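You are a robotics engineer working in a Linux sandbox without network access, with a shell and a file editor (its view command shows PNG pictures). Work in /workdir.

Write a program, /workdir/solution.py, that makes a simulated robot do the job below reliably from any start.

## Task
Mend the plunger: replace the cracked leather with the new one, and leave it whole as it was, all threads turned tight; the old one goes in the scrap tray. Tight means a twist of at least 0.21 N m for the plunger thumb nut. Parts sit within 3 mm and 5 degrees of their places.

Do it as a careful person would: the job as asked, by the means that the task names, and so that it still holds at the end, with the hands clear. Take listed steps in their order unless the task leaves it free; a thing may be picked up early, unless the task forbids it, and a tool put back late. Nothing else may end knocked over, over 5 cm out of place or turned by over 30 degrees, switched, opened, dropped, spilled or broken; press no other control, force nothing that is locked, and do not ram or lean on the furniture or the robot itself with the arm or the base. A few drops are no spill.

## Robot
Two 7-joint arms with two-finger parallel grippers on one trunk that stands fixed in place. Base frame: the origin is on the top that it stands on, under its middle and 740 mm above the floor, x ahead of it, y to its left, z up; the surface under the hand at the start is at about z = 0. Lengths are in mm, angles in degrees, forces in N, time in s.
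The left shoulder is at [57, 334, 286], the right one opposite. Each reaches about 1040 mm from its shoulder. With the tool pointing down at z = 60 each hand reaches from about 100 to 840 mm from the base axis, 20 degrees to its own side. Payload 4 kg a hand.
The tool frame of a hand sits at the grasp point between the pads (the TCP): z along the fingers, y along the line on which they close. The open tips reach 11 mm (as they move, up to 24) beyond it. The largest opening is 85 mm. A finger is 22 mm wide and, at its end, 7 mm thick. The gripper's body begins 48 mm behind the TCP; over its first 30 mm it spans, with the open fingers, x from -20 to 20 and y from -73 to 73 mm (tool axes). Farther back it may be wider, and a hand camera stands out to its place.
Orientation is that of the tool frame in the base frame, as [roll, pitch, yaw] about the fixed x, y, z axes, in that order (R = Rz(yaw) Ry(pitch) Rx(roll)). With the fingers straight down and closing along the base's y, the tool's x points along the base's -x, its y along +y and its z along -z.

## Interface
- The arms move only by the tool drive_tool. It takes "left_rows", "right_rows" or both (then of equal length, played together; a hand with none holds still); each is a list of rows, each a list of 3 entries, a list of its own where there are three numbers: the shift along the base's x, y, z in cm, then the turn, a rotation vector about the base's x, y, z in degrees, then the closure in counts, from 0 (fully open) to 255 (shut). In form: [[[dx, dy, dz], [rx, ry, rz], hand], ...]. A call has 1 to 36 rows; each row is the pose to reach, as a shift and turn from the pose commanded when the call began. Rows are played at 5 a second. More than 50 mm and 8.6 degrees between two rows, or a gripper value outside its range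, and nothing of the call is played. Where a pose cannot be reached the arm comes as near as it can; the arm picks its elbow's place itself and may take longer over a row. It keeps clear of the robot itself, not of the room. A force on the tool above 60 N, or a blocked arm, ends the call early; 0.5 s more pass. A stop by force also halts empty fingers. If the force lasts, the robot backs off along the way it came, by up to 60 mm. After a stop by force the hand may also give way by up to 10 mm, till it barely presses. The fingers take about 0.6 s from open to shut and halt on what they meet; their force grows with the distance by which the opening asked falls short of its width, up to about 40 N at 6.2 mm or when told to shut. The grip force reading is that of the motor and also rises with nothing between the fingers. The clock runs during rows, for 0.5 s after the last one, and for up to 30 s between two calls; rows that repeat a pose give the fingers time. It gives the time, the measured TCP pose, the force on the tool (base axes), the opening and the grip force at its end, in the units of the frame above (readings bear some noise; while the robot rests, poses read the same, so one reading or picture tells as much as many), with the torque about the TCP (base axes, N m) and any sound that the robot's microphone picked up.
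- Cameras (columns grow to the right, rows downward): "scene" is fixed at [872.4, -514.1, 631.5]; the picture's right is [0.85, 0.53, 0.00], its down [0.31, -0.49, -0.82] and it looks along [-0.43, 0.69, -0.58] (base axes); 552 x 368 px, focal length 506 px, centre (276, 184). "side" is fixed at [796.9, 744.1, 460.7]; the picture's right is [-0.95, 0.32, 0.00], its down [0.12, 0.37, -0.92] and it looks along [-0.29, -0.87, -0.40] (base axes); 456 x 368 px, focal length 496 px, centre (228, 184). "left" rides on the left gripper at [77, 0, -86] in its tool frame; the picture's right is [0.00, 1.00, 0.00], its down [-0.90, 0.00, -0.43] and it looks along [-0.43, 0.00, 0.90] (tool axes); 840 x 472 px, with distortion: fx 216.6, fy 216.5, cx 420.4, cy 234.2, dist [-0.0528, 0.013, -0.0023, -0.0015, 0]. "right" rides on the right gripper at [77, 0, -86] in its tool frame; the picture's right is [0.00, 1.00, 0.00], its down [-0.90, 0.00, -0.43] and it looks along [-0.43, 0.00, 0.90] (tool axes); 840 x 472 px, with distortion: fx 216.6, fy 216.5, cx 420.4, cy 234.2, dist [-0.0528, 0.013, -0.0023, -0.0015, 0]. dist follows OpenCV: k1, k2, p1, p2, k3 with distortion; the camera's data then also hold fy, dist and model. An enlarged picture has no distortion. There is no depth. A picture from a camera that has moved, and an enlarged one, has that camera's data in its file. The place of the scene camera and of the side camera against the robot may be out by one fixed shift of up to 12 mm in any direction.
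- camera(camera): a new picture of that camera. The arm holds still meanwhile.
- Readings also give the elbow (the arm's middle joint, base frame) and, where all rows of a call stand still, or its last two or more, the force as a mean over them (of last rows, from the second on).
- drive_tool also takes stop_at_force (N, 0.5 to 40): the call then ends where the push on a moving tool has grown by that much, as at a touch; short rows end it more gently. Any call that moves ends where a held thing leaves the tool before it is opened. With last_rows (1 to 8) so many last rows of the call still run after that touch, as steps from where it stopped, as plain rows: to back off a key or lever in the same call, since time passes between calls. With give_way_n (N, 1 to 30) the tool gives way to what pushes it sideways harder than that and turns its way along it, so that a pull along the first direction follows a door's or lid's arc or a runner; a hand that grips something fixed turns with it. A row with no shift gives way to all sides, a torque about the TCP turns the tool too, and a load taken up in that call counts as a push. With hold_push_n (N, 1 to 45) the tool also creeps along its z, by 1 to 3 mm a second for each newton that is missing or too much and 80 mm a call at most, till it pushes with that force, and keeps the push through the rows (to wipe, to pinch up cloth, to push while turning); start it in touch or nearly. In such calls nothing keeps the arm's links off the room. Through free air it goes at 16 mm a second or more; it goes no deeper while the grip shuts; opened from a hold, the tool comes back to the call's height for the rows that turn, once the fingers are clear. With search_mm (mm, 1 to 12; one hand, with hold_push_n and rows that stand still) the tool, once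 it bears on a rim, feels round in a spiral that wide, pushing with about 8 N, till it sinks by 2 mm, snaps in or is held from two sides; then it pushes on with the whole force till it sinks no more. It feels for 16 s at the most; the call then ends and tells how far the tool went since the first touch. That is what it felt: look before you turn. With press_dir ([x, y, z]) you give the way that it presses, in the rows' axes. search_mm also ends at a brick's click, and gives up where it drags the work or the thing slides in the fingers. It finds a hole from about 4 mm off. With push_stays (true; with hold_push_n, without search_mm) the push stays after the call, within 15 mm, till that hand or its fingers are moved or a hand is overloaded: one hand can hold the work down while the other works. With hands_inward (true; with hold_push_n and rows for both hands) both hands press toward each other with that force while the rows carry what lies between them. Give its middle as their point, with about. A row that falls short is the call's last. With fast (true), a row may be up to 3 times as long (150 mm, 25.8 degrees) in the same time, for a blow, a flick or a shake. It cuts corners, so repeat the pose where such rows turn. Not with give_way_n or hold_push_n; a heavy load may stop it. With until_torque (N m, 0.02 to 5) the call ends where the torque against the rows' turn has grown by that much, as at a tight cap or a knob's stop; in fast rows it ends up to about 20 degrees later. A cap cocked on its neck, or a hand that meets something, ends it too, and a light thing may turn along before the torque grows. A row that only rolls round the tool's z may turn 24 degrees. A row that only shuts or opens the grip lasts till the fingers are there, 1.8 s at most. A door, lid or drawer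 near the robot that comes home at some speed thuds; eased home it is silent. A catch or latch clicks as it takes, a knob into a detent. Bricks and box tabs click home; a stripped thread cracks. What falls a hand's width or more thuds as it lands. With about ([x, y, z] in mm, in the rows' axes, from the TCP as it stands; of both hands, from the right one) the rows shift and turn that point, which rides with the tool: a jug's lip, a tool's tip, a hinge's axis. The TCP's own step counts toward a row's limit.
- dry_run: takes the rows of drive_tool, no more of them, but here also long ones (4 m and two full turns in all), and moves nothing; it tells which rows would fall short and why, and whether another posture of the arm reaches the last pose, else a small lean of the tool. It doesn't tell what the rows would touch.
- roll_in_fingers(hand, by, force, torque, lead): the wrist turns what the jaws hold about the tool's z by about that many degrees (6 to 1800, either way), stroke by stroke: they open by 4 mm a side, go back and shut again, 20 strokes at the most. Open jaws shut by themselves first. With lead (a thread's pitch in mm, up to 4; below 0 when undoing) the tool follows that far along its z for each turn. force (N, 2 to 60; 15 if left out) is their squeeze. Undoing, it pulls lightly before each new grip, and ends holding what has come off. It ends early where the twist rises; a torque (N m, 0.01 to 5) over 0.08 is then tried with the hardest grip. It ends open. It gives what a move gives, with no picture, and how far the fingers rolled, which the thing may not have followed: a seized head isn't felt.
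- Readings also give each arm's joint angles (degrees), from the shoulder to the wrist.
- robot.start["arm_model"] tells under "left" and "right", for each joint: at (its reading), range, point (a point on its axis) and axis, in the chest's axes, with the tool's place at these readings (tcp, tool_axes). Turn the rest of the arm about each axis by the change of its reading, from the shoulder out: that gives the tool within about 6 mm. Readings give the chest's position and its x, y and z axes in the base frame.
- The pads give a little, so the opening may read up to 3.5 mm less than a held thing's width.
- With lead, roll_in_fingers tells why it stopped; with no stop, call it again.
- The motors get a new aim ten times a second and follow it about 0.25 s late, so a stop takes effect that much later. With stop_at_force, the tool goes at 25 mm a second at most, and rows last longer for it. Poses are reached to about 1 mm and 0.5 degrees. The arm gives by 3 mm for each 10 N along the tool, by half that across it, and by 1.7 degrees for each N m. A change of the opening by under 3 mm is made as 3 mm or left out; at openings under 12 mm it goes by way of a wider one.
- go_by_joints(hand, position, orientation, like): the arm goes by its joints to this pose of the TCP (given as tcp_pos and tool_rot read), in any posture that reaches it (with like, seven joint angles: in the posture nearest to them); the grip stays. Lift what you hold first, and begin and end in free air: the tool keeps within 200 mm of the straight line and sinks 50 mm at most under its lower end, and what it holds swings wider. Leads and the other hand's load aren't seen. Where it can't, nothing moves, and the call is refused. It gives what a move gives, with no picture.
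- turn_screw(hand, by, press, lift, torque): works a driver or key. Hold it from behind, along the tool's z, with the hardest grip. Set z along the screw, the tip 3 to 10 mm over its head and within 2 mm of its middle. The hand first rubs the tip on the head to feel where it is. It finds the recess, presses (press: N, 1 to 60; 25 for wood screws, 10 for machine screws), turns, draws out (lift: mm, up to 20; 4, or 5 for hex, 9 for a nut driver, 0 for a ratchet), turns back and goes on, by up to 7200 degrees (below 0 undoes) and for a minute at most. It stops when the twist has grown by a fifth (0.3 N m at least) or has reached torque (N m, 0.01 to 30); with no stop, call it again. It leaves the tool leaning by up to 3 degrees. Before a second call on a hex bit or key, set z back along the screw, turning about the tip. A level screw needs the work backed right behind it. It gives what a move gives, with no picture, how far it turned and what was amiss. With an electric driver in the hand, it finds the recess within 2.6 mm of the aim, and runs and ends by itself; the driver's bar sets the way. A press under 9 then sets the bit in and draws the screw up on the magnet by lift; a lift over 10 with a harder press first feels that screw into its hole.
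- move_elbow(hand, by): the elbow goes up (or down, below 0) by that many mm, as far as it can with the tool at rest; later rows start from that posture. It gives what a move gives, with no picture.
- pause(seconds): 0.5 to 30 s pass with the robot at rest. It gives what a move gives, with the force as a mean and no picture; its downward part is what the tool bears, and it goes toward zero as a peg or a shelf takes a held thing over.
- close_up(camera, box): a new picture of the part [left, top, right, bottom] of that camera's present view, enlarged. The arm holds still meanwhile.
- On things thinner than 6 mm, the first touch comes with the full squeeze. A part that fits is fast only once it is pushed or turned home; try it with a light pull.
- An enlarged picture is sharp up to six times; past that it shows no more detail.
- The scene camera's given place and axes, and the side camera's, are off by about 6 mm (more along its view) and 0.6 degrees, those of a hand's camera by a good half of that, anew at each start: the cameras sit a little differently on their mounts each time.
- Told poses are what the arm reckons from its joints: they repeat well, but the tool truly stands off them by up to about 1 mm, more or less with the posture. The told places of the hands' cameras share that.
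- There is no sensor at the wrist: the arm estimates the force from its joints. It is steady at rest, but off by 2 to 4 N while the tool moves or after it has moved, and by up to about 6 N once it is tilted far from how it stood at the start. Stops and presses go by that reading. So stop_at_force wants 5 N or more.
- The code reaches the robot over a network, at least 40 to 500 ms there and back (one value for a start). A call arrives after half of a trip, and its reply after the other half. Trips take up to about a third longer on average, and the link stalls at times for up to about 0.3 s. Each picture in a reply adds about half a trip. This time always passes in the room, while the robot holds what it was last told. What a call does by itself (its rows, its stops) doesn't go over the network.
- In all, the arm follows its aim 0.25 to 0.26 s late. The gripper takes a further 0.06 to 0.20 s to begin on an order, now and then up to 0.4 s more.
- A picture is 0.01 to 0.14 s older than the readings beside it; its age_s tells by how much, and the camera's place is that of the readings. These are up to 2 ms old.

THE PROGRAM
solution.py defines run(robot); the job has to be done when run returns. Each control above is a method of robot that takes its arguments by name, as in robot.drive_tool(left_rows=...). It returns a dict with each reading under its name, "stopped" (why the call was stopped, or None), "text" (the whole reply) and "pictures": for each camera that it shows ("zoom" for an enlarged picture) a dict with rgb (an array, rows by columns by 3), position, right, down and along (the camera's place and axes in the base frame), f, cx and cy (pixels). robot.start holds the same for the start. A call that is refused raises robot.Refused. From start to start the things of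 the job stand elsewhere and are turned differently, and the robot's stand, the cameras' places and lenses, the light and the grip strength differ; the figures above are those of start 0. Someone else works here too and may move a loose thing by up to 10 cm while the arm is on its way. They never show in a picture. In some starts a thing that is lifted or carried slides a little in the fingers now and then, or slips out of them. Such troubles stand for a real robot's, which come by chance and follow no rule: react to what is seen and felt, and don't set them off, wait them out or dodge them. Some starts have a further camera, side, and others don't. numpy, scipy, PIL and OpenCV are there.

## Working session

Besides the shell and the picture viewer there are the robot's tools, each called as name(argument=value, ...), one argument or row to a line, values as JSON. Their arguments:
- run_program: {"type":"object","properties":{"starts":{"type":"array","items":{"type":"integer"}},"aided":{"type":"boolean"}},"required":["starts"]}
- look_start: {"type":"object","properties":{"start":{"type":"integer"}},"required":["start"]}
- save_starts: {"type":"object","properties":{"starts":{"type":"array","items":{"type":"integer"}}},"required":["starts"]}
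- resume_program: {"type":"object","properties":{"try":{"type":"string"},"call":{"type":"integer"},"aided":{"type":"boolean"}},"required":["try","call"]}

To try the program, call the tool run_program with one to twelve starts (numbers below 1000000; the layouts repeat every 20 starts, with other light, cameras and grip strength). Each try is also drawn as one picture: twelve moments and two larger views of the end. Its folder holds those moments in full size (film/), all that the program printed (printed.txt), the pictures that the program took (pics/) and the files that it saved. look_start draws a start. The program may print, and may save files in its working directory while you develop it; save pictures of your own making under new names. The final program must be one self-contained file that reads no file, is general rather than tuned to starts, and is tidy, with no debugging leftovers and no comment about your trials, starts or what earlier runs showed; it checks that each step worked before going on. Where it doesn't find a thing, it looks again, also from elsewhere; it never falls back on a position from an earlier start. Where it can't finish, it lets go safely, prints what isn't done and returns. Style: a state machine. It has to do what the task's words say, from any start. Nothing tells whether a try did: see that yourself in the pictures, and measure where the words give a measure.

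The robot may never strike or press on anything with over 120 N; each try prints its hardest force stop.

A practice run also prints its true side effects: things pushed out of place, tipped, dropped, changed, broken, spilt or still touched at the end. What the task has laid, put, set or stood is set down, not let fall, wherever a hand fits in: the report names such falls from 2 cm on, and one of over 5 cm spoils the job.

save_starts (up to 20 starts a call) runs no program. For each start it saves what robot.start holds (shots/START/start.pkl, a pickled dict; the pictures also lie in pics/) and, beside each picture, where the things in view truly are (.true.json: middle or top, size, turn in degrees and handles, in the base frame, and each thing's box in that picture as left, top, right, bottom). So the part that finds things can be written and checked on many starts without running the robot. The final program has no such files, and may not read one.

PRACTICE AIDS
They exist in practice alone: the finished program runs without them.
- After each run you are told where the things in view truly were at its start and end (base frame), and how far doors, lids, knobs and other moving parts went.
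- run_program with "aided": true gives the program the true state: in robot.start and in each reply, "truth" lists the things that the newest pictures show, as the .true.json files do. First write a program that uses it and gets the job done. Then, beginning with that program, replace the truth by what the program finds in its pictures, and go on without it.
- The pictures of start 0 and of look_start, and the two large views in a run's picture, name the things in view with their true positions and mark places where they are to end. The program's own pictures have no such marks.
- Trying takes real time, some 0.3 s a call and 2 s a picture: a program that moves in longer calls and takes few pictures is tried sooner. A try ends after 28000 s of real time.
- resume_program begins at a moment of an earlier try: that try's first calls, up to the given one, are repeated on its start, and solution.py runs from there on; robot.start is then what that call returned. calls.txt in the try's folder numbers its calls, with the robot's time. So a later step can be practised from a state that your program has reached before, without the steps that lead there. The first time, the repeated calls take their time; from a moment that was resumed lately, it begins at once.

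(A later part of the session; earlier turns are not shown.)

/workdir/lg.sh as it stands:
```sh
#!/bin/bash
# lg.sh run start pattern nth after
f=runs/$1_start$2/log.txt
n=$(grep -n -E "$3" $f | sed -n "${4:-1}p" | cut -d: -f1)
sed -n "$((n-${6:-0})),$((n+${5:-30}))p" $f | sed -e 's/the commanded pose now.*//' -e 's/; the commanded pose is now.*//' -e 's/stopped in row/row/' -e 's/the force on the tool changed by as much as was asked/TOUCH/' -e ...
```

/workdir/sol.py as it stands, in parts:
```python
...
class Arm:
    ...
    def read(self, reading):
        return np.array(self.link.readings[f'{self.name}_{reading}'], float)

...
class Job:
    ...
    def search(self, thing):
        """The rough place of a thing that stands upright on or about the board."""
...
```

run_program(
  starts=[120,122,123,125,127,128,130,131,133,134,135,139],
  aided=true,
)

```text
start 120: the program ran to its end; ended at 80 s after 38 calls; force stops 0; side effects: none; picture: runs/022_start120/film.png
truly, at the start (base frame, mm): plunger body middle [547.0, 37.0, 53.0], turned 47.0 degrees; new leather middle [517.0, -135.0, 18.0], turned -40.0 degrees; iron spreader middle [543.0, 32.0, 74.0], turned 47.0 degrees; plunger thumb nut middle [543.0, 32.0, 94.0], turned 47.0 degrees; cracked leather middle [543.0, 32.0, 66.0], turned 47.0 degrees; scrap top [485.0, 225.0, 13.0], turned 92.0 degrees; scrap tray middle [485.0, 225.0, 23.0], turned 92.0 degrees; plunger leaflet middle [234.0, -28.0, 133.0], turned 93.0 degrees; plunger work board middle [522.0, 61.0, 5.0], turned 92.0 degrees
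truly, at the end (base frame, mm): plunger body middle [547.0, 37.0, 53.0], turned 47.0 degrees; new leather middle [517.0, -135.0, 18.0], turned -40.0 degrees; iron spreader middle [543.0, 32.0, 74.0], turned 47.0 degrees; plunger thumb nut middle [543.0, 32.0, 94.0], turned 47.0 degrees; cracked leather middle [543.0, 32.0, 66.0], turned 47.0 degrees; scrap top [485.0, 225.0, 13.0], turned 92.0 degrees; plunger work board middle [522.0, 61.0, 5.0], turned 92.0 degrees; plunger leaflet middle [234.0, -28.0, 133.0], turned 93.0 degrees; scrap tray middle [485.0, 225.0, 23.0], turned 92.0 degrees
Setback in "gauge": the left hand fell short of its aim
Setback in "survey": the right hand fell short of its aim
Setback in "survey": the right hand fell short of its aim
Setback in "survey": the right hand fell short of its aim
Setback in "survey": the right hand fell short of its aim
Setback in "survey": the right hand fell short of its aim
Setback in "survey": the right hand fell short of its aim
Setback in "survey": the right hand fell short of its aim
Setback in "survey": the right hand fell short of its aim
Setback in "survey": the right hand fell short of its aim
Setback in "survey": the right hand fell short of its aim
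Setback in "survey": the right hand fell short of its aim
Setback in "survey": the right hand fell short of its aim
Setback in "survey": the right hand fell short of its aim
Setback in "survey": the right hand fell short of its aim
While letting go: the right hand fell short of its aim
While letting go: the right hand fell short of its aim
While letting go: the left hand fell short of its aim
Not done: the new leather is not fitted; the spreader is not fitted; the thumb nut is not fitted; the nut is not tight; the cracked leather is not in the scrap tray.

start 122: the program ran to its end; ended at 789 s after 273 calls; force stops 0; side effects: none; picture: runs/022_start122/film.png
truly, at the start (base frame, mm): plunger body middle [449.0, -17.0, 53.0], turned 78.0 degrees; new leather middle [512.0, -166.0, 18.0], turned 29.0 degrees; iron spreader middle [447.0, -23.0, 74.0], turned 78.0 degrees; plunger thumb nut middle [447.0, -23.0, 94.0], turned 78.0 degrees; cracked leather middle [447.0, -23.0, 66.0], turned 78.0 degrees; scrap top [438.0, 176.0, 13.0], turned 92.0 degrees; scrap tray middle [438.0, 176.0, 23.0], turned 92.0 degrees; plunger work board middle [474.0, 12.0, 5.0], turned 92.0 degrees; plunger leaflet middle [205.0, 34.0, 133.0], turned 93.0 degrees
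truly, at the end (base frame, mm): plunger body middle [449.0, -16.0, 53.0], turned 78.0 degrees; new leather middle [448.0, -21.0, 67.0], turned 49.0 degrees; iron spreader middle [448.0, -22.0, 75.0], turned 154.0 degrees; plunger thumb nut middle [448.0, -22.0, 95.0], turned 156.0 degrees; cracked leather middle [439.0, 177.0, 22.0], turned 87.0 degrees; scrap top [438.0, 176.0, 13.0], turned 92.0 degrees; plunger work board middle [475.0, 13.0, 5.0], turned 92.0 degrees; scrap tray middle [438.0, 176.0, 23.0], turned 92.0 degrees; plunger leaflet middle [205.0, 34.0, 133.0], turned 93.0 degrees

start 123: the program ran to its end; ended at 834 s after 363 calls; force stops 0; side effects: none; picture: runs/022_start123/film.png
truly, at the start (base frame, mm): plunger body middle [563.0, -36.0, 53.0], turned 90.0 degrees; new leather middle [519.0, -153.0, 18.0], turned -115.0 degrees; iron spreader middle [563.0, -42.0, 74.0], turned 90.0 degrees; plunger thumb nut middle [563.0, -42.0, 94.0], turned 90.0 degrees; cracked leather middle [563.0, -42.0, 66.0], turned 90.0 degrees; scrap top [491.0, 167.0, 13.0], turned 88.0 degrees; scrap tray middle [491.0, 167.0, 23.0], turned 88.0 degrees; plunger leaflet middle [265.0, 1.0, 133.0], turned 91.0 degrees; plunger work board middle [517.0, 1.0, 5.0], turned 88.0 degrees
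truly, at the end (base frame, mm): plunger body middle [563.0, -34.0, 53.0], turned 90.0 degrees; new leather middle [562.0, -41.0, 66.0], turned -112.0 degrees; iron spreader middle [562.0, -40.0, 75.0], turned -161.0 degrees; plunger thumb nut middle [563.0, -41.0, 95.0], turned 145.0 degrees; cracked leather middle [491.0, 167.0, 22.0], turned 100.0 degrees; scrap top [491.0, 167.0, 13.0], turned 88.0 degrees; plunger work board middle [517.0, 2.0, 5.0], turned 88.0 degrees; scrap tray middle [491.0, 167.0, 23.0], turned 88.0 degrees; plunger leaflet middle [265.0, 1.0, 133.0], turned 91.0 degrees

start 125: the program ran to its end; ended at 833 s after 377 calls; force stops 0; side effects: none; picture: runs/022_start125/film.png
truly, at the start (base frame, mm): plunger body middle [508.0, -14.0, 53.0], turned 124.0 degrees; new leather middle [534.0, -212.0, 18.0], turned -18.0 degrees; iron spreader middle [511.0, -19.0, 74.0], turned 124.0 degrees; plunger thumb nut middle [511.0, -19.0, 94.0], turned 124.0 degrees; cracked leather middle [511.0, -19.0, 66.0], turned 124.0 degrees; scrap top [487.0, 160.0, 13.0], turned 90.0 degrees; scrap tray middle [487.0, 160.0, 23.0], turned 90.0 degrees; plunger leaflet middle [236.0, 10.0, 133.0], turned 103.0 degrees; plunger work board middle [518.0, -4.0, 5.0], turned 90.0 degrees
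truly, at the end (base frame, mm): plunger body middle [507.0, -13.0, 53.0], turned 123.0 degrees; new leather middle [511.0, -18.0, 67.0], turned 8.0 degrees; iron spreader middle [510.0, -18.0, 75.0], turned 161.0 degrees; plunger thumb nut middle [511.0, -19.0, 95.0], turned -179.0 degrees; cracked leather middle [487.0, 161.0, 22.0], turned 134.0 degrees; scrap top [487.0, 161.0, 13.0], turned 90.0 degrees; plunger work board middle [517.0, -4.0, 5.0], turned 90.0 degrees; scrap tray middle [487.0, 161.0, 23.0], turned 90.0 degrees; plunger leaflet middle [236.0, 10.0, 133.0], turned 103.0 degrees
Setback in "fit": the new leather does not lie flat on the flange
Setback in "park": the right hand fell short of its aim

start 127: the program ran to its end; ended at 873 s after 360 calls; force stops 0; side effects: none; picture: runs/022_start127/film.png
truly, at the start (base frame, mm): plunger body middle [507.0, 46.0, 53.0], turned 99.0 degrees; new leather middle [469.0, -127.0, 18.0], turned -76.0 degrees; iron spreader middle [508.0, 39.0, 74.0], turned 99.0 degrees; plunger thumb nut middle [508.0, 39.0, 94.0], turned 99.0 degrees; cracked leather middle [508.0, 39.0, 66.0], turned 99.0 degrees; scrap top [482.0, 222.0, 13.0], turned 91.0 degrees; scrap tray middle [482.0, 222.0, 23.0], turned 91.0 degrees; plunger work board middle [514.0, 57.0, 5.0], turned 91.0 degrees; plunger leaflet middle [211.0, 29.0, 133.0], turned 104.0 degrees
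truly, at the end (base frame, mm): plunger body middle [506.0, 46.0, 53.0], turned 98.0 degrees; new leather middle [507.0, 39.0, 66.0], turned -88.0 degrees; iron spreader middle [506.0, 40.0, 75.0], turned 68.0 degrees; plunger thumb nut middle [506.0, 39.0, 95.0], turned -126.0 degrees; cracked leather middle [481.0, 221.0, 22.0], turned 91.0 degrees; scrap top [481.0, 222.0, 13.0], turned 91.0 degrees; plunger work board middle [513.0, 57.0, 5.0], turned 91.0 degrees; scrap tray middle [481.0, 222.0, 23.0], turned 91.0 degrees; plunger leaflet middle [211.0, 29.0, 133.0], turned 104.0 degrees

start 128: the program ran to its end; ended at 820 s after 313 calls; force stops 0; side effects: none; picture: runs/022_start128/film.png
truly, at the start (base frame, mm): plunger body middle [468.0, -38.0, 53.0], turned 97.0 degrees; new leather middle [466.0, -192.0, 18.0], turned 67.0 degrees; iron spreader middle [469.0, -44.0, 74.0], turned 97.0 degrees; plunger thumb nut middle [469.0, -44.0, 94.0], turned 97.0 degrees; cracked leather middle [469.0, -44.0, 66.0], turned 97.0 degrees; scrap top [493.0, 154.0, 13.0], turned 88.0 degrees; scrap tray middle [493.0, 154.0, 23.0], turned 88.0 degrees; plunger work board middle [516.0, -12.0, 5.0], turned 88.0 degrees; plunger leaflet middle [190.0, 18.0, 133.0], turned 81.0 degrees
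truly, at the end (base frame, mm): plunger body middle [467.0, -38.0, 53.0], turned 97.0 degrees; new leather middle [468.0, -45.0, 67.0], turned 77.0 degrees; iron spreader middle [468.0, -45.0, 75.0], turned -170.0 degrees; plunger thumb nut middle [468.0, -44.0, 95.0], turned -117.0 degrees; cracked leather middle [493.0, 154.0, 22.0], turned 96.0 degrees; scrap top [493.0, 153.0, 13.0], turned 88.0 degrees; plunger work board middle [516.0, -13.0, 5.0], turned 88.0 degrees; scrap tray middle [493.0, 153.0, 23.0], turned 88.0 degrees; plunger leaflet middle [190.0, 18.0, 133.0], turned 81.0 degrees
Setback in "fit": the new leather does not lie flat on the flange

start 130: the program ran to its end; ended at 78 s after 42 calls; force stops 0; side effects: none; picture: runs/022_start130/film.png
truly, at the start (base frame, mm): plunger body middle [448.0, 9.0, 53.0], turned 42.0 degrees; new leather middle [380.0, -143.0, 18.0], turned -171.0 degrees; iron spreader middle [443.0, 5.0, 74.0], turned 42.0 degrees; plunger thumb nut middle [443.0, 5.0, 94.0], turned 42.0 degrees; cracked leather middle [443.0, 5.0, 66.0], turned 42.0 degrees; scrap top [535.0, 154.0, 13.0], turned 53.0 degrees; scrap tray middle [535.0, 154.0, 23.0], turned 53.0 degrees; plunger leaflet middle [224.0, 172.0, 133.0], turned 40.0 degrees; plunger work board middle [459.0, 5.0, 5.0], turned 53.0 degrees
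truly, at the end (base frame, mm): plunger body middle [448.0, 9.0, 53.0], turned 42.0 degrees; new leather middle [380.0, -143.0, 18.0], turned -171.0 degrees; iron spreader middle [443.0, 5.0, 74.0], turned 42.0 degrees; plunger thumb nut middle [443.0, 5.0, 94.0], turned 42.0 degrees; cracked leather middle [443.0, 5.0, 66.0], turned 42.0 degrees; scrap top [535.0, 154.0, 13.0], turned 53.0 degrees; plunger work board middle [459.0, 5.0, 5.0], turned 53.0 degrees; plunger leaflet middle [224.0, 172.0, 133.0], turned 40.0 degrees; scrap tray middle [535.0, 154.0, 23.0], turned 53.0 degrees
Setback in "gauge": the left hand fell short of its aim
Setback in "survey": the right hand fell short of its aim
Setback in "survey": the right hand fell short of its aim
Setback in "survey": the right hand fell short of its aim
Setback in "survey": the right hand fell short of its aim
Setback in "survey": the right hand fell short of its aim
Setback in "survey": the right hand fell short of its aim
Setback in "survey": the right hand fell short of its aim
Setback in "survey": the right hand fell short of its aim
Setback in "survey": the right hand fell short of its aim
Setback in "survey": the right hand fell short of its aim
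Setback in "survey": the right hand fell short of its aim
Setback in "survey": the right hand fell short of its aim
Setback in "survey": the right hand fell short of its aim
Setback in "survey": the right hand fell short of its aim
While letting go: the right hand fell short of its aim
While letting go: the right hand fell short of its aim
While letting go: the left hand fell short of its aim
Not done: the new leather is not fitted; the spreader is not fitted; the thumb nut is not fitted; the nut is not tight; the cracked leather is not in the scrap tray.

start 131: the program ran to its end; ended at 919 s after 367 calls; force stops 0; side effects: none; picture: runs/022_start131/film.png
truly, at the start (base frame, mm): plunger body middle [554.0, 73.0, 53.0], turned 119.0 degrees; new leather middle [477.0, -145.0, 18.0], turned 167.0 degrees; iron spreader middle [557.0, 67.0, 74.0], turned 119.0 degrees; plunger thumb nut middle [557.0, 67.0, 94.0], turned 119.0 degrees; cracked leather middle [557.0, 67.0, 66.0], turned 119.0 degrees; scrap top [487.0, 216.0, 13.0], turned 94.0 degrees; plunger leaflet middle [270.0, -42.0, 133.0], turned 93.0 degrees; scrap tray middle [487.0, 216.0, 23.0], turned 94.0 degrees; plunger work board middle [528.0, 54.0, 5.0], turned 94.0 degrees
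truly, at the end (base frame, mm): plunger body middle [553.0, 74.0, 53.0], turned 118.0 degrees; new leather middle [557.0, 69.0, 66.0], turned -150.0 degrees; iron spreader middle [557.0, 68.0, 75.0], turned 126.0 degrees; plunger thumb nut middle [557.0, 68.0, 95.0], turned -122.0 degrees; cracked leather middle [487.0, 216.0, 22.0], turned 108.0 degrees; scrap top [487.0, 216.0, 13.0], turned 94.0 degrees; plunger work board middle [528.0, 54.0, 5.0], turned 94.0 degrees; scrap tray middle [487.0, 216.0, 23.0], turned 94.0 degrees; plunger leaflet middle [270.0, -42.0, 133.0], turned 93.0 degrees
Setback in "fit": the new leather does not lie flat on the flange
Setback in "park": the left hand fell short of its aim

start 133: the program ran to its end; ended at 74 s after 38 calls; force stops 0; side effects: none; picture: runs/022_start133/film.png
truly, at the start (base frame, mm): plunger body middle [585.0, 100.0, 53.0], turned 88.0 degrees; new leather middle [472.0, -134.0, 18.0], turned -105.0 degrees; iron spreader middle [585.0, 93.0, 74.0], turned 88.0 degrees; plunger thumb nut middle [585.0, 93.0, 94.0], turned 88.0 degrees; cracked leather middle [585.0, 93.0, 66.0], turned 88.0 degrees; scrap top [455.0, 82.0, 13.0], turned -114.0 degrees; plunger leaflet middle [241.0, 19.0, 133.0], turned 93.0 degrees; scrap tray middle [455.0, 82.0, 23.0], turned -114.0 degrees; plunger work board middle [528.0, 75.0, 5.0], turned 88.0 degrees
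truly, at the end (base frame, mm): plunger body middle [585.0, 100.0, 53.0], turned 88.0 degrees; new leather middle [472.0, -134.0, 18.0], turned -105.0 degrees; iron spreader middle [585.0, 93.0, 74.0], turned 88.0 degrees; plunger thumb nut middle [585.0, 93.0, 94.0], turned 88.0 degrees; cracked leather middle [585.0, 93.0, 66.0], turned 88.0 degrees; scrap top [455.0, 82.0, 13.0], turned -114.0 degrees; scrap tray middle [455.0, 82.0, 23.0], turned -114.0 degrees; plunger work board middle [528.0, 75.0, 5.0], turned 88.0 degrees; plunger leaflet middle [241.0, 19.0, 133.0], turned 93.0 degrees
Setback in "gauge": the left hand fell short of its aim
Setback in "survey": the right hand fell short of its aim
Setback in "survey": the right hand fell short of its aim
Setback in "survey": the right hand fell short of its aim
Setback in "survey": the right hand fell short of its aim
Setback in "survey": the right hand fell short of its aim
Setback in "survey": the right hand fell short of its aim
Setback in "survey": the right hand fell short of its aim
Setback in "survey": the right hand fell short of its aim
Setback in "survey": the right hand fell short of its aim
Setback in "survey": the right hand fell short of its aim
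Setback in "survey": the right hand fell short of its aim
Setback in "survey": the right hand fell short of its aim
Setback in "survey": the right hand fell short of its aim
Setback in "survey": the right hand fell short of its aim
While letting go: the right hand fell short of its aim
While letting go: the right hand fell short of its aim
While letting go: stopped in row 6 (left hand): the arm was blocked (hand on the other arm); the commanded pose is now the measured one
Not done: the new leather is not fitted; the spreader is not fitted; the thumb nut is not fitted; the nut is not tight; the cracked leather is not in the scrap tray.

start 134: the program ran to its end; ended at 879 s after 301 calls; force stops 0; side effects: none; picture: runs/022_start134/film.png
truly, at the start (base frame, mm): plunger body middle [622.0, -166.0, 53.0], turned 26.0 degrees; new leather middle [457.0, -87.0, 18.0], turned -127.0 degrees; iron spreader middle [616.0, -169.0, 74.0], turned 26.0 degrees; plunger thumb nut middle [616.0, -169.0, 94.0], turned 26.0 degrees; cracked leather middle [616.0, -169.0, 66.0], turned 26.0 degrees; scrap top [805.0, -138.0, 13.0], turned -1.0 degrees; plunger leaflet middle [693.0, 149.0, 133.0], turned 15.0 degrees; plunger work board middle [640.0, -166.0, 5.0], turned -1.0 degrees; scrap tray middle [805.0, -138.0, 23.0], turned -1.0 degrees
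truly, at the end (base frame, mm): plunger body middle [622.0, -166.0, 53.0], turned 26.0 degrees; new leather middle [617.0, -168.0, 66.0], turned -138.0 degrees; iron spreader middle [617.0, -168.0, 75.0], turned 123.0 degrees; plunger thumb nut middle [616.0, -169.0, 95.0], turned -137.0 degrees; cracked leather middle [804.0, -139.0, 22.0], turned 47.0 degrees; scrap top [805.0, -138.0, 13.0], turned -1.0 degrees; plunger work board middle [640.0, -166.0, 5.0], turned -1.0 degrees; scrap tray middle [805.0, -138.0, 23.0], turned -1.0 degrees; plunger leaflet middle [693.0, 149.0, 133.0], turned 15.0 degrees
Setback in "fit": stopped in row 6 (right hand): the held thing left the tool; the commanded pose is now the measured one

start 135: the program ran to its end; ended at 901 s after 362 calls; force stops 0; side effects: none; picture: runs/022_start135/film.png
truly, at the start (base frame, mm): plunger body middle [509.0, 8.0, 53.0], turned 96.0 degrees; new leather middle [423.0, -163.0, 18.0], turned 139.0 degrees; iron spreader middle [509.0, 1.0, 74.0], turned 96.0 degrees; plunger thumb nut middle [509.0, 1.0, 94.0], turned 96.0 degrees; cracked leather middle [509.0, 1.0, 66.0], turned 96.0 degrees; scrap top [427.0, 200.0, 13.0], turned 98.0 degrees; scrap tray middle [427.0, 200.0, 23.0], turned 98.0 degrees; plunger work board middle [481.0, 42.0, 5.0], turned 98.0 degrees; plunger leaflet middle [196.0, -18.0, 133.0], turned 91.0 degrees
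truly, at the end (base frame, mm): plunger body middle [509.0, 7.0, 53.0], turned 96.0 degrees; new leather middle [510.0, 1.0, 66.0], turned 151.0 degrees; iron spreader middle [509.0, 1.0, 74.0], turned 91.0 degrees; plunger thumb nut middle [510.0, 1.0, 94.0], turned -101.0 degrees; cracked leather middle [428.0, 202.0, 22.0], turned 95.0 degrees; scrap top [427.0, 200.0, 13.0], turned 98.0 degrees; plunger work board middle [481.0, 41.0, 5.0], turned 98.0 degrees; scrap tray middle [427.0, 200.0, 23.0], turned 98.0 degrees; plunger leaflet middle [196.0, -18.0, 133.0], turned 91.0 degrees
Setback in "park": stopped in row 6 (left hand): the held thing left the tool; the commanded pose is now the measured one
Setback in "fit": the left hand fell short of its aim
Setback in "fetch": stopped in row 3 (left hand): the held thing left the tool; the commanded pose is now the measured one

start 139: the program ran to its end; ended at 901 s after 389 calls; force stops 0; side effects: none; picture: runs/022_start139/film.png
truly, at the start (base frame, mm): plunger body middle [465.0, -37.0, 53.0], turned 101.0 degrees; new leather middle [428.0, -258.0, 18.0], turned 50.0 degrees; iron spreader middle [466.0, -44.0, 74.0], turned 101.0 degrees; plunger thumb nut middle [466.0, -44.0, 94.0], turned 101.0 degrees; cracked leather middle [466.0, -44.0, 66.0], turned 101.0 degrees; scrap top [430.0, 98.0, 13.0], turned 92.0 degrees; scrap tray middle [430.0, 98.0, 23.0], turned 92.0 degrees; plunger work board middle [465.0, -66.0, 5.0], turned 92.0 degrees; plunger leaflet middle [161.0, -54.0, 133.0], turned 89.0 degrees
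truly, at the end (base frame, mm): plunger body middle [465.0, -37.0, 53.0], turned 100.0 degrees; new leather middle [466.0, -44.0, 67.0], turned 73.0 degrees; iron spreader middle [466.0, -44.0, 75.0], turned -164.0 degrees; plunger thumb nut middle [466.0, -44.0, 95.0], turned -88.0 degrees; cracked leather middle [431.0, 98.0, 22.0], turned 111.0 degrees; scrap top [430.0, 98.0, 13.0], turned 92.0 degrees; plunger work board middle [464.0, -66.0, 5.0], turned 92.0 degrees; scrap tray middle [430.0, 98.0, 23.0], turned 92.0 degrees; plunger leaflet middle [161.0, -54.0, 133.0], turned 89.0 degrees
Setback in "fit": the new leather does not lie flat on the flange
```

```bash
cd /workdir; for s in 122 123 125 127 128 131 134 135 139; do f=runs/022_start$s/log.txt; echo "== $s"; python3 - $f <<'E'
import sys,re
L=open(sys.argv[1]).read().split('\n'); out=[]; last=None; pend=None
for i,l in enumerate(L):
    m=re.search(r'TW (\S+) (\S+) body (\S+) loaded (\S+)',l)
    if m:
        nxt=next(x for x in L[i+1:] if 'Tz' in x); u=float(re.search(r'Tz (\S+)',nxt)[1])
        out.append('%d>%d:%.2f'%(float(m[1]),float(m[2]),float(m[4])-u))
    if 'EXTRA' in l: out.append('|X|')
    m=re.search(r'UNDO (\S+) (\S+)',l)
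    if m: out.append('u%d:%s'%(float(m[2]),m[1]))
print(' '.join(out))
E
done; grep -h -i -E "sound|crack|thud|click|heard" runs/022_start*/log.txt | grep -v "cracked leather" | sed 's/.*\] *\[/[/' | sort | uniq -c | head
```

```text
== 122
88>81:0.29 81>74:0.48 |X| u75:-0.15 u82:-0.23 u89:-0.14 u96:-0.36 u104:0.02 u112:-0.18 u119:-0.07 u126:-0.11 u134:-0.03 u141:-0.06 u149:-0.05 u156:-0.01
== 123
79>73:0.19 72>66:0.24 66>65:0.36 |X| 65>65:0.26 65>65:0.15 65>64:0.10 65>64:0.51 64>59:0.43 59>59:0.27 59>59:0.15 59>59:0.01 59>58:0.44 58>58:0.29 58>57:0.15 57>57:-0.02 u64:-0.37 u71:-0.23 u79:-0.15 u86:-0.15 u93:-0.10 u100:-0.07 u108:-0.11 u115:0.08 u122:-0.07 u130:-0.01 u137:-0.02 u145:-0.01
== 125
113>107:0.31 107>100:0.44 |X| 100>99:0.27 99>99:0.22 99>99:0.01 99>98:0.33 98>98:0.34 98>97:0.17 97>97:0.11 97>97:0.35 97>97:0.35 97>96:0.25 96>96:0.12 96>96:0.22 u101:-0.29 u109:-0.20 u116:-0.16 u123:-0.17 u130:-0.17 u138:-0.09 u145:-0.05 u153:-0.04 u160:-0.04 u166:-0.02 u173:-0.03 u-179:0.01
== 127
-177>-177:0.11 -177>178:0.30 178>172:0.45 |X| 172>171:0.33 171>167:0.53 167>167:0.32 167>167:0.19 167>167:-0.06 167>166:0.42 166>165:0.32 165>165:0.23 165>165:0.05 165>164:0.29 164>164:0.41 163>163:0.24 u163:-0.13 u164:-0.15 u168:-0.26 u175:-0.24 u-177:-0.18 u-170:-0.13 u-163:-0.12 u-156:-0.07 u-148:-0.04 u-141:-0.03 u-134:-0.04 u-126:-0.04
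== 128
171>165:0.34 |X| u165:-0.11 u170:-0.23 u177:-0.17 u-176:-0.12 u-168:-0.13 u-161:-0.07 u-154:-0.03 u-146:-0.06 u-139:-0.04 u-132:-0.03 u-124:-0.04 u-117:0.01
== 131
170>163:0.36 |X| 163>162:0.15 162>162:0.18 162>162:0.57 162>157:0.41 156>156:0.34 156>156:0.20 156>156:0.04 156>155:0.48 155>151:0.39 151>150:0.20 150>150:0.23 150>150:0.04 u156:-0.28 u163:-0.18 u171:-0.15 u178:-0.10 u-174:-0.13 u-167:-0.09 u-160:-0.07 u-152:-0.02 u-145:-0.04 u-137:-0.04 u-130:-0.26 u-122:-0.01
== 134
171>165:0.24 165>165:0.11 165>161:0.23 161>155:0.42 |X| u155:-0.20 u155:-0.15 u157:-0.18 u164:-0.19 u171:-0.19 u179:-0.25 u-174:-0.15 u-167:-0.03 u-159:-0.11 u-152:-0.07 u-144:-0.08 u-137:-0.05
== 135
-136>-144:0.21 -144>-151:0.36 |X| -151>-151:0.23 -151>-151:0.32 -151>-151:-0.02 -151>-153:0.35 -153>-160:0.31 -160>-161:0.44 -161>-161:0.13 -161>-161:0.10 -161>-161:0.24 -161>-162:0.59 -162>-162:0.28 -162>-162:0.00 u-161:-0.18 u-161:-0.01 u-161:0.10 u-160:-0.30 u-153:-0.34 u-146:-0.22 u-138:-0.17 u-131:-0.16 u-123:-0.17 u-116:-0.20 u-108:0.00 u-101:-0.13
== 139
-157>-164:0.18 -164>-171:0.25 -171>-171:0.34 |X| -172>-172:0.33 -172>-173:0.27 -173>-173:0.09 -173>-173:0.33 -173>-174:0.24 -174>-174:0.21 -174>-174:0.18 -174>-174:0.24 -174>-175:0.22 -175>-175:0.30 -175>-175:0.24 -175>-175:0.18 u-169:-0.32 u-162:-0.25 u-155:-0.18 u-147:-0.13 u-140:-0.11 u-132:-0.09 u-125:-0.08 u-118:-0.02 u-111:-0.04 u-103:-0.05 u-96:-0.01 u-88:-0.02
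      1 [-180.0, 0.0, 10.0] F [1.5, 1.6, -2.1] Tz -0.05 o 0.0 g 27.1 j [9, 28, -2, 100, 1, 51, -2] stopped in row 6 (right hand): the held thing left the tool; the commanded pose is now the measured one ['heard: thud']
```

```bash
cd /workdir; for s in 122 123 125 127 128 131 135 139; do f=runs/022_start$s/log.txt; echo "$s: $(grep -E 'OFFSET|short -?[0-9]|SETBACK|search|felt|sank|spiral' $f | sed -e 's/^ *[0-9.]* *//' -e 's/#.*j \[[^]]*\]//' -e 's/{.*//' | cut -c1-90 | tr '\n' '|')"; done; W=210 ./lg.sh 022 125 "OFFSET" 1 42
```

```text
122: OFFSET new leather 1.5|short -0.3|OFFSET spreader 1.5|short -0.3|OFFSET thumb nut 1.5|short -0.4|
123: OFFSET new leather 2.5|short -0.5|OFFSET spreader 2.5| stopped in row 3 (right hand): it sank and bears again, or is held from two sides; the co|short -0.3|OFFSET thumb nut 2.5| stopped in row 3 (right hand): it sank and bears again, or is held from two sides; the co|short -3.5|
125: OFFSET new leather 3.5|short 2.8|SETBACK fit the new leather does not lie flat on the flange |SETBACK park the right hand fell short of its aim |short -0.8|OFFSET spreader 3.5| stopped in row 3 (right hand): it sank and bears again, or is held from two sides; the co|short 0.3|OFFSET thumb nut 3.5|short -1.1|
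127: OFFSET new leather 2.0|short 2.1|OFFSET spreader 2.0|short 0.2|OFFSET thumb nut 2.0| stopped in row 3 (left hand): it sank and bears again, or is held from two sides; the com|short -1.1|
128: OFFSET new leather 3.0|short 2.7|SETBACK fit the new leather does not lie flat on the flange |short 0.8|OFFSET spreader 3.0| stopped in row 3 (right hand): it sank and bears again, or is held from two sides; the co|short -0.2|OFFSET thumb nut 3.0| stopped in row 3 (right hand): it sank and bears again, or is held from two sides; the co|short -2.9|
131: OFFSET new leather 2.5|short 2.1|SETBACK fit the new leather does not lie flat on the flange |SETBACK park the left hand fell short of its aim |short -0.6|OFFSET spreader 2.5| stopped in row 3 (left hand): it sank and bears again, or is held from two sides; the com|short -0.4|OFFSET thumb nut 2.5| stopped in row 3 (left hand): it sank and bears again, or is held from two sides; the com|short -0.2|
135: SETBACK park stopped in row 6 (left hand): the held thing left the tool; the commanded pos|OFFSET new leather 1.2|short 3.0|SETBACK fit the left hand fell short of its aim |OFFSET spreader 1.2|short 0.2|SETBACK fetch stopped in row 3 (left hand): the held thing left the tool; the commanded po|OFFSET thumb nut 1.2|short -0.2|
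139: OFFSET new leather 4.5|short 1.8|SETBACK fit the new leather does not lie flat on the flange |short 0.6|OFFSET spreader 4.5| stopped in row 3 (right hand): it sank and bears again, or is held from two sides; the co|short -0.6|OFFSET thumb nut 4.5| stopped in row 3 (right hand): it sank and bears again, or is held from two sides; the co|short -1.9|
 398.8 OFFSET new leather 3.5
 400.1     #140 driv r [514.7,-19.8,129.2] [-180,0,30] F [0,-1.7,1.8] Tz -0.02 o 47.2 g 17.9 j [31,42,-5,78,3,59,-7]  
 404.2     #141 driv r [515,-19.9,86.8] [180,-0,30] F [-0.3,-0.9,3.8] Tz -0.11 o 47.2 g 18.4 j [31,45,-4,81,4,53,-7] row 18 (right hand): TOUCH; 
 405.5     #142 driv r [516.1,-19,86.5] [-180,-0,30] F [-1.5,-1.8,13.3] Tz -0.07 o 47.2 g 18.5 j [31,45,-4,81,4,52,-7]  
 405.5   short 2.8
 407.3     #143 driv r [515.8,-19.2,86.5] [-180,-0,30] F [-0.9,-0.8,2.9] Tz -0.1 o 62.5 g 0.1 j [31,45,-4,81,4,52,-7]  
 407.3   v144 find new leather [516,-19.4,60.5] axis [0.11,-0.01,0.99] e0.75 c0.98 err [1,0.5,-0.1] 7
 409.6     #145 driv r [515.8,-18.7,86.8] [-180,-0,30] F [-1.2,-0.9,5.3] Tz -0.12 o 47.5 g 17.3 j [31,45,-4,81,4,53,-7]  
 409.6   SETBACK fit the new leather does not lie flat on the flange {'new leather': ([516,-19,69],7),'iron spreader': ([595,62,22],0),'plunger thumb nut': ([432,-102,16],0),'cracked leather': ([487,161,22],0),
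 409.6 STATE park call 145 [] new leather
 410.9     #146 driv r [515.3,-19.8,130.2] [180,-0,30] F [-0.1,-1.8,2.8] Tz -0.23 o 47.5 g 16.6 j [31,41,-4,79,4,59,-7]  
 410.9   SETBACK park the right hand fell short of its aim {'new leather': ([516,-20,112],7),'iron spreader': ([595,62,22],0),'plunger thumb nut': ([432,-102,16],0),'cracked leather': ([487,161,22],0),'scrap tr
 410.9 STATE recover call 146 [] new leather
 411.9     #147 driv r [515.1,-20.2,136.1] [180,-0,30] F [-1.3,-0.8,1.3] Tz -0.3 o 47.5 g 16.9 j [31,41,-4,78,4,59,-7]  
 413.8     #148 driv r [514.6,-20.4,380.1] [180,-0,30] F [1,-1.4,1.1] Tz 0.0 o 47.5 g 16.7 j [32,34,-5,44,3,100,-5]  
 418.1     #149 go_b r [400,-380,379.8] [-180,-0,-7] F [-2.9,2.2,2] Tz -0.05 o 47.5 g 16.9 j [-47,6,-44,87,4,87,-4]  
 422.3     #150 driv r [473.4,-48.5,140.7] [180,0,34] F [-1.9,-1,-0.3] Tz -0.07 o 47.5 g 16.4 j [7,44,-46,88,34,63,-28]  
 422.3   stack [] [511,-19,58] ['0:0.87/1.00'] cam [77.4,3.9,-86.3]
 422.3 STATE fit call 151 [] new leather
 423.8     #152 driv r [489.5,-44,137.6] [-180,0,50] F [-2.4,0.7,2] Tz -0.07 o 47.5 g 16.5 j [6,47,-49,85,37,65,-13]  
 425.3     #154 driv r [510.7,-18.7,129] [180,0,50] F [-1.5,-1.3,2] Tz -0.03 o 47.5 g 16.5 j [10,50,-47,78,38,67,-12]  
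 426.2     #155 driv r [511.8,-18.8,130.3] [180,0,50] F [-2.6,-0.9,1.9] Tz -0.08 o 47.5 g 16.7 j [10,50,-47,78,38,67,-12]  
 427.2     #156 driv r [511,-17.8,129.8] [-180,-0,50] F [-2.1,0.2,2.4] Tz -0.12 o 47.5 g 17.2 j [10,50,-48,78,38,67,-12]  
 427.2   v157 hold new leather lifted [-0.4,-0,26.7] lean -6.4 moved [-0.2,-0.5,1] e0.59 err [0.7,-0.2,0.5] 8
 428.4     #158 driv r [510.2,-21,130.6] [-180,-6,50] F [-0.6,-0.2,2.4] Tz -0.15 o 47.5 g 16.7 j [5,48,-50,86,41,58,-15]  
 428.4   v159 hold new leather lifted [-0.6,0.2,26.7] lean -6.8 moved [-0.3,-0.2,1.1] e0.62 err [-0.1,0.1,-0.4] 4
 428.4   aim [511.5,-18.8,58] ['0:0.93/0.50']
 433.5     #160 driv r [510.4,-20.3,83.8] [180,-7,50] F [0.5,0,4.5] Tz 0.05 o 51.1 g 32.3 j [7,51,-46,89,44,51,-17]  
 433.5   short -0.8
 435.3     #161 driv r [510.1,-20.3,83.7] [180,-7,50] F [-0.2,-0.4,-0.2] Tz 0.02 o 62.8 g 0.0 j [7,51,-46,89,44,51,-17]  
 435.3   v162 find new leather [512,-19.1,58.1] axis [0.01,0,1] e0.83 c0.99 err [0.1,-0.1,-0.5] 0
 436.8     #163 driv r [509.6,-20.7,134.4] [180,-7,50] F [-1.8,-0.4,0.9] Tz -0.28 o 62.8 g 0.0 j [6,46,-49,87,40,57,-14]  
 438.2     #164 driv r [511.3,-18.5,137.7] [-180,0,35] F [-1.6,0.3,2.5] Tz -0.26 o 62.8 g 0.0 j [11,48,-44,77,34,67,-24]  
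 438.2   stack ['new leather'] [511.8,-18.8,58] ['1:0.81/0.96','0:0.54/1.00'] cam [77.4,3.9,-86.3]
 438.2 STATE fetch call 165 ['new leather'] None
 440.0     #166 driv r [594.8,61.5,133.8] [-180,0,40] F [-0.8,0.1,0.8] Tz -0.18 o 38.0 g 0.1 j [23,63,-42,42,37,83,-11]  
 441.0     #167 driv r [595.2,62.3,101.4] [-180,0,40] F [-1.6,-0.8,3.4] Tz -0.13 o 38.0 g 0.0 j [23,65,-41,45,38,79,-12]  
 441.0   v168 loose spreader [595.5,62.5,8.9] tilt 0 e0.84 c1.00 err [0.5,0.5,-0.1] 0
 442.8     #169 driv r [595.4,62.1,101.8] [-180,0,40] F [-1.5,-0.8,3.4] Tz -0.12 o 38.0 g 0.0 j [23,65,-41,45,38,79,-12]  
 442.8   v170 loose spreader [595.6,62.4,8.9] tilt 0 e0.84 c1.00 err [0.6,0.4,-0.1] 0
 444.7     #171 driv r [595.3,62.5,76.7] [-180,0,40] F [-1.6,-0.4,2] Tz -0.02 o 38.0 g 0.0 j [23,66,-41,47,38,76,-12]  
 447.1     #172 driv r [595.5,62.3,46.9] [-180,0,40] F [-0.9,-0.9,1.7] Tz 0.05 o 38.0 g 0.1 j [22,68,-41,48,40,73,-14]  
 448.6     #173 driv r [595.5,62.3,47.1] [-180,0,40] F [-0.6,-0.7,2.2] Tz 0.04 o 23.2 g 32.7 j [22,68,-41,48,40,73,-14]  
```

```bash
cd /workdir; for s in 134 135; do echo == $s; grep -E "STATE|SETBACK|odd|loose|hold|short" runs/022_start$s/log.txt | sed -e 's/{.*//' -e 's/\.0\([],]\)/\1/g' -e 's/, /,/g' | cut -c1-150 | awk '/SETBACK/{p=16} p>0{print; p--}'; done
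```

```text
== 134
 498.4   SETBACK aim_at_stud stopped in row 6 (right hand): the held thing left the tool; the commanded pose is now the measured one  []
 498.4   SETBACK fit stopped in row 6 (right hand): the held thing left the tool; the commanded pose is now the measured one 
 498.4 STATE recover call 156 ['new leather'] spreader
 502.3 STATE fetch call 159 ['new leather'] None
 505.7   v161 odd spreader [(0.65,[493,-240,9]),(0.19,[554,-181,9]),(0.16,[569,-213,9]),(0.13,[590,-186,37])] true [495,-243,22] 0
 510.7   v164 loose spreader [495.1,-242.9,8.7] tilt 0 e0.85 c1.00 err [0.1,0.1,-0.3] 0
 513.2   v166 loose spreader [494.8,-243,8.8] tilt 0 e0.86 c1.00 err [-0.2,-0,-0.2] 0
 520.3   v170 hold spreader standing [-0.4,0.3,38.7] lean -0.0 moved [-0.4,0.3,0.5] e0.69 err [-0.2,0.2,0.6] 0
 522.4   v172 hold spreader lifted [-0.4,0.3,38.7] lean -0.0 moved [0,0,0] e0.74 err [0.7,0.5,0.6] 0
 522.4 STATE fit call 172 ['new leather'] spreader
 529.2   v177 hold spreader lifted [-0.4,0.3,38.7] lean -0.0 moved [0,0,0] e0.71 err [0.7,0.5,0.9] 0
 534.2   short -0.2
 538.9 STATE fetch call 182 ['new leather','spreader'] None
 543.2   v185 loose thumb nut [555.3,-81.2,8.9] tilt 0 e0.62 c1.00 err [0.3,-0.2,-0.1] 0
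 547.5   v187 loose thumb nut [555.4,-81.3,8.9] tilt 0 e0.62 c1.00 err [0.4,-0.3,-0.1] 0
 556.5   v191 hold thumb nut standing [-0.4,0.3,26.8] lean 0.0 moved [-0.4,0.3,0.1] e0.59 err [0.4,0.9,0.5] 0
 558.6   v193 hold thumb nut lifted [-0.4,0.3,26.8] lean 0.0 moved [0,0,0] e0.55 err [-0.1,0.7,0.4] 0
== 135
 300.0   SETBACK park stopped in row 6 (left hand): the held thing left the tool; the commanded pose is now the measured one 
 300.0 STATE recover call 53 ['cracked leather','spreader'] thumb nut
 303.9 STATE fetch call 56 ['cracked leather','spreader'] None
 307.6   v058 odd thumb nut [(0.64,[432,-4,9]),(0.21,[423,-134,9]),(0.12,[406,-185,9]),(0.07,[698,140,0])] true [427,-9,16] 0
 312.6   v061 loose thumb nut [427.8,-9.6,8.7] tilt 0 e0.59 c1.00 err [0.8,-0.6,-0.3] 0
 316.2   v063 loose thumb nut [427.7,-9.8,8.9] tilt 0 e0.59 c1.00 err [0.7,-0.8,-0.1] 0
 316.2 STATE pull_spreader call 63 ['cracked leather','spreader'] None
 364.9   v084 hold spreader lifted [10.8,0,39.7] lean 20.0 moved [0,0,0] e0.72 err [-0.1,-0.1,0.7] 0
 364.9 STATE park call 84 ['cracked leather'] spreader
 370.3   v088 hold spreader lifted [10.8,0,39.7] lean 20.0 moved [0,0,0] e0.68 err [0.5,0.6,-0.2] 0
 378.5 STATE lift_leather call 92 ['cracked leather'] None
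 394.9   v101 hold cracked leather lifted [0,0,24.9] lean -0.0 moved [0,0,0] e0.74 err [0.3,0.4,-0.5] 0
 394.9 STATE scrap call 101 [] cracked leather
 405.3   v109 hold cracked leather lifted [0,0,24.9] lean -0.0 moved [0,0,0] e0.75 err [0.9,-0.4,0] 0
 416.3 STATE fetch call 117 [] None
 422.5   v120 loose new leather [423.7,-163.8,9] tilt 0 e0.81 c0.89 err [0.7,-0.8,-0.6] 0
 451.9   SETBACK fit the left hand fell short of its aim 
 451.9 STATE recover call 139 ['new leather'] None
 465.2 STATE fetch call 145 ['new leather'] None
 468.9   v148 loose spreader [535.8,-142.1,8.7] tilt 0 e0.85 c1.00 err [0.8,-1.1,-0.3] 0
 471.2   v150 loose spreader [535.9,-141.7,8.9] tilt 0 e0.85 c1.00 err [0.9,-0.7,-0.1] 0
 478.0   v154 hold spreader standing [-0.4,0.4,38.7] lean -0.0 moved [-0.4,0.4,0.5] e0.72 err [1.1,0.8,-0.1] 0
 479.9   v156 hold spreader lifted [-0.4,0.4,38.7] lean -0.0 moved [0,0,0] e0.70 err [0.5,0.7,0.9] 0
 479.9 STATE fit call 156 ['new leather'] spreader
 486.5   v161 hold spreader lifted [-0.4,0.4,38.7] lean -0.0 moved [0,0,0] e0.71 err [1.3,1,0.3] 0
 492.3   short 0.2
 497.2 STATE fetch call 167 ['new leather','spreader'] None
 500.9   v170 loose thumb nut [427.7,-10,8.8] tilt 0 e0.59 c1.00 err [0.7,-1,-0.2] 0
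 508.9   v174 hold thumb nut standing [-0.3,0.5,27] lean -0.0 moved [-0.3,0.5,0.2] e0.56 err [0.8,1.1,0.7] 0
 511.0   SETBACK fetch stopped in row 3 (left hand): the held thing left the tool; the commanded pose is now the measured one 
 511.0 STATE recover call 175 ['new leather','spreader'] None
 516.5 STATE fetch call 179 ['new leather','spreader'] None
 520.2   v182 loose thumb nut [428.2,-8.9,8.9] tilt 0 e0.59 c1.00 err [1.2,-0.9,-0.1] 0
 529.3   v187 hold thumb nut standing [-0.4,0.4,27.5] lean 0.0 moved [-0.4,0.4,0.7] e0.55 err [1.1,1.5,0.3] 0
 531.1   v189 hold thumb nut lifted [-0.4,0.4,27.5] lean 0.0 moved [0,0,0] e0.57 err [1.1,0.9,-0.1] 0
 531.1 STATE fit call 189 ['new leather','spreader'] thumb nut
 537.7   v194 hold thumb nut lifted [-0.4,0.4,27.5] lean 0.0 moved [0,0,0] e0.57 err [-0.3,1.1,0.1] 0
 541.5   short -0.2
 541.5 STATE start_thread call 196 ['new leather','spreader'] thumb nut
 551.7 STATE screw_down call 200 ['new leather','spreader','thumb nut'] None
```

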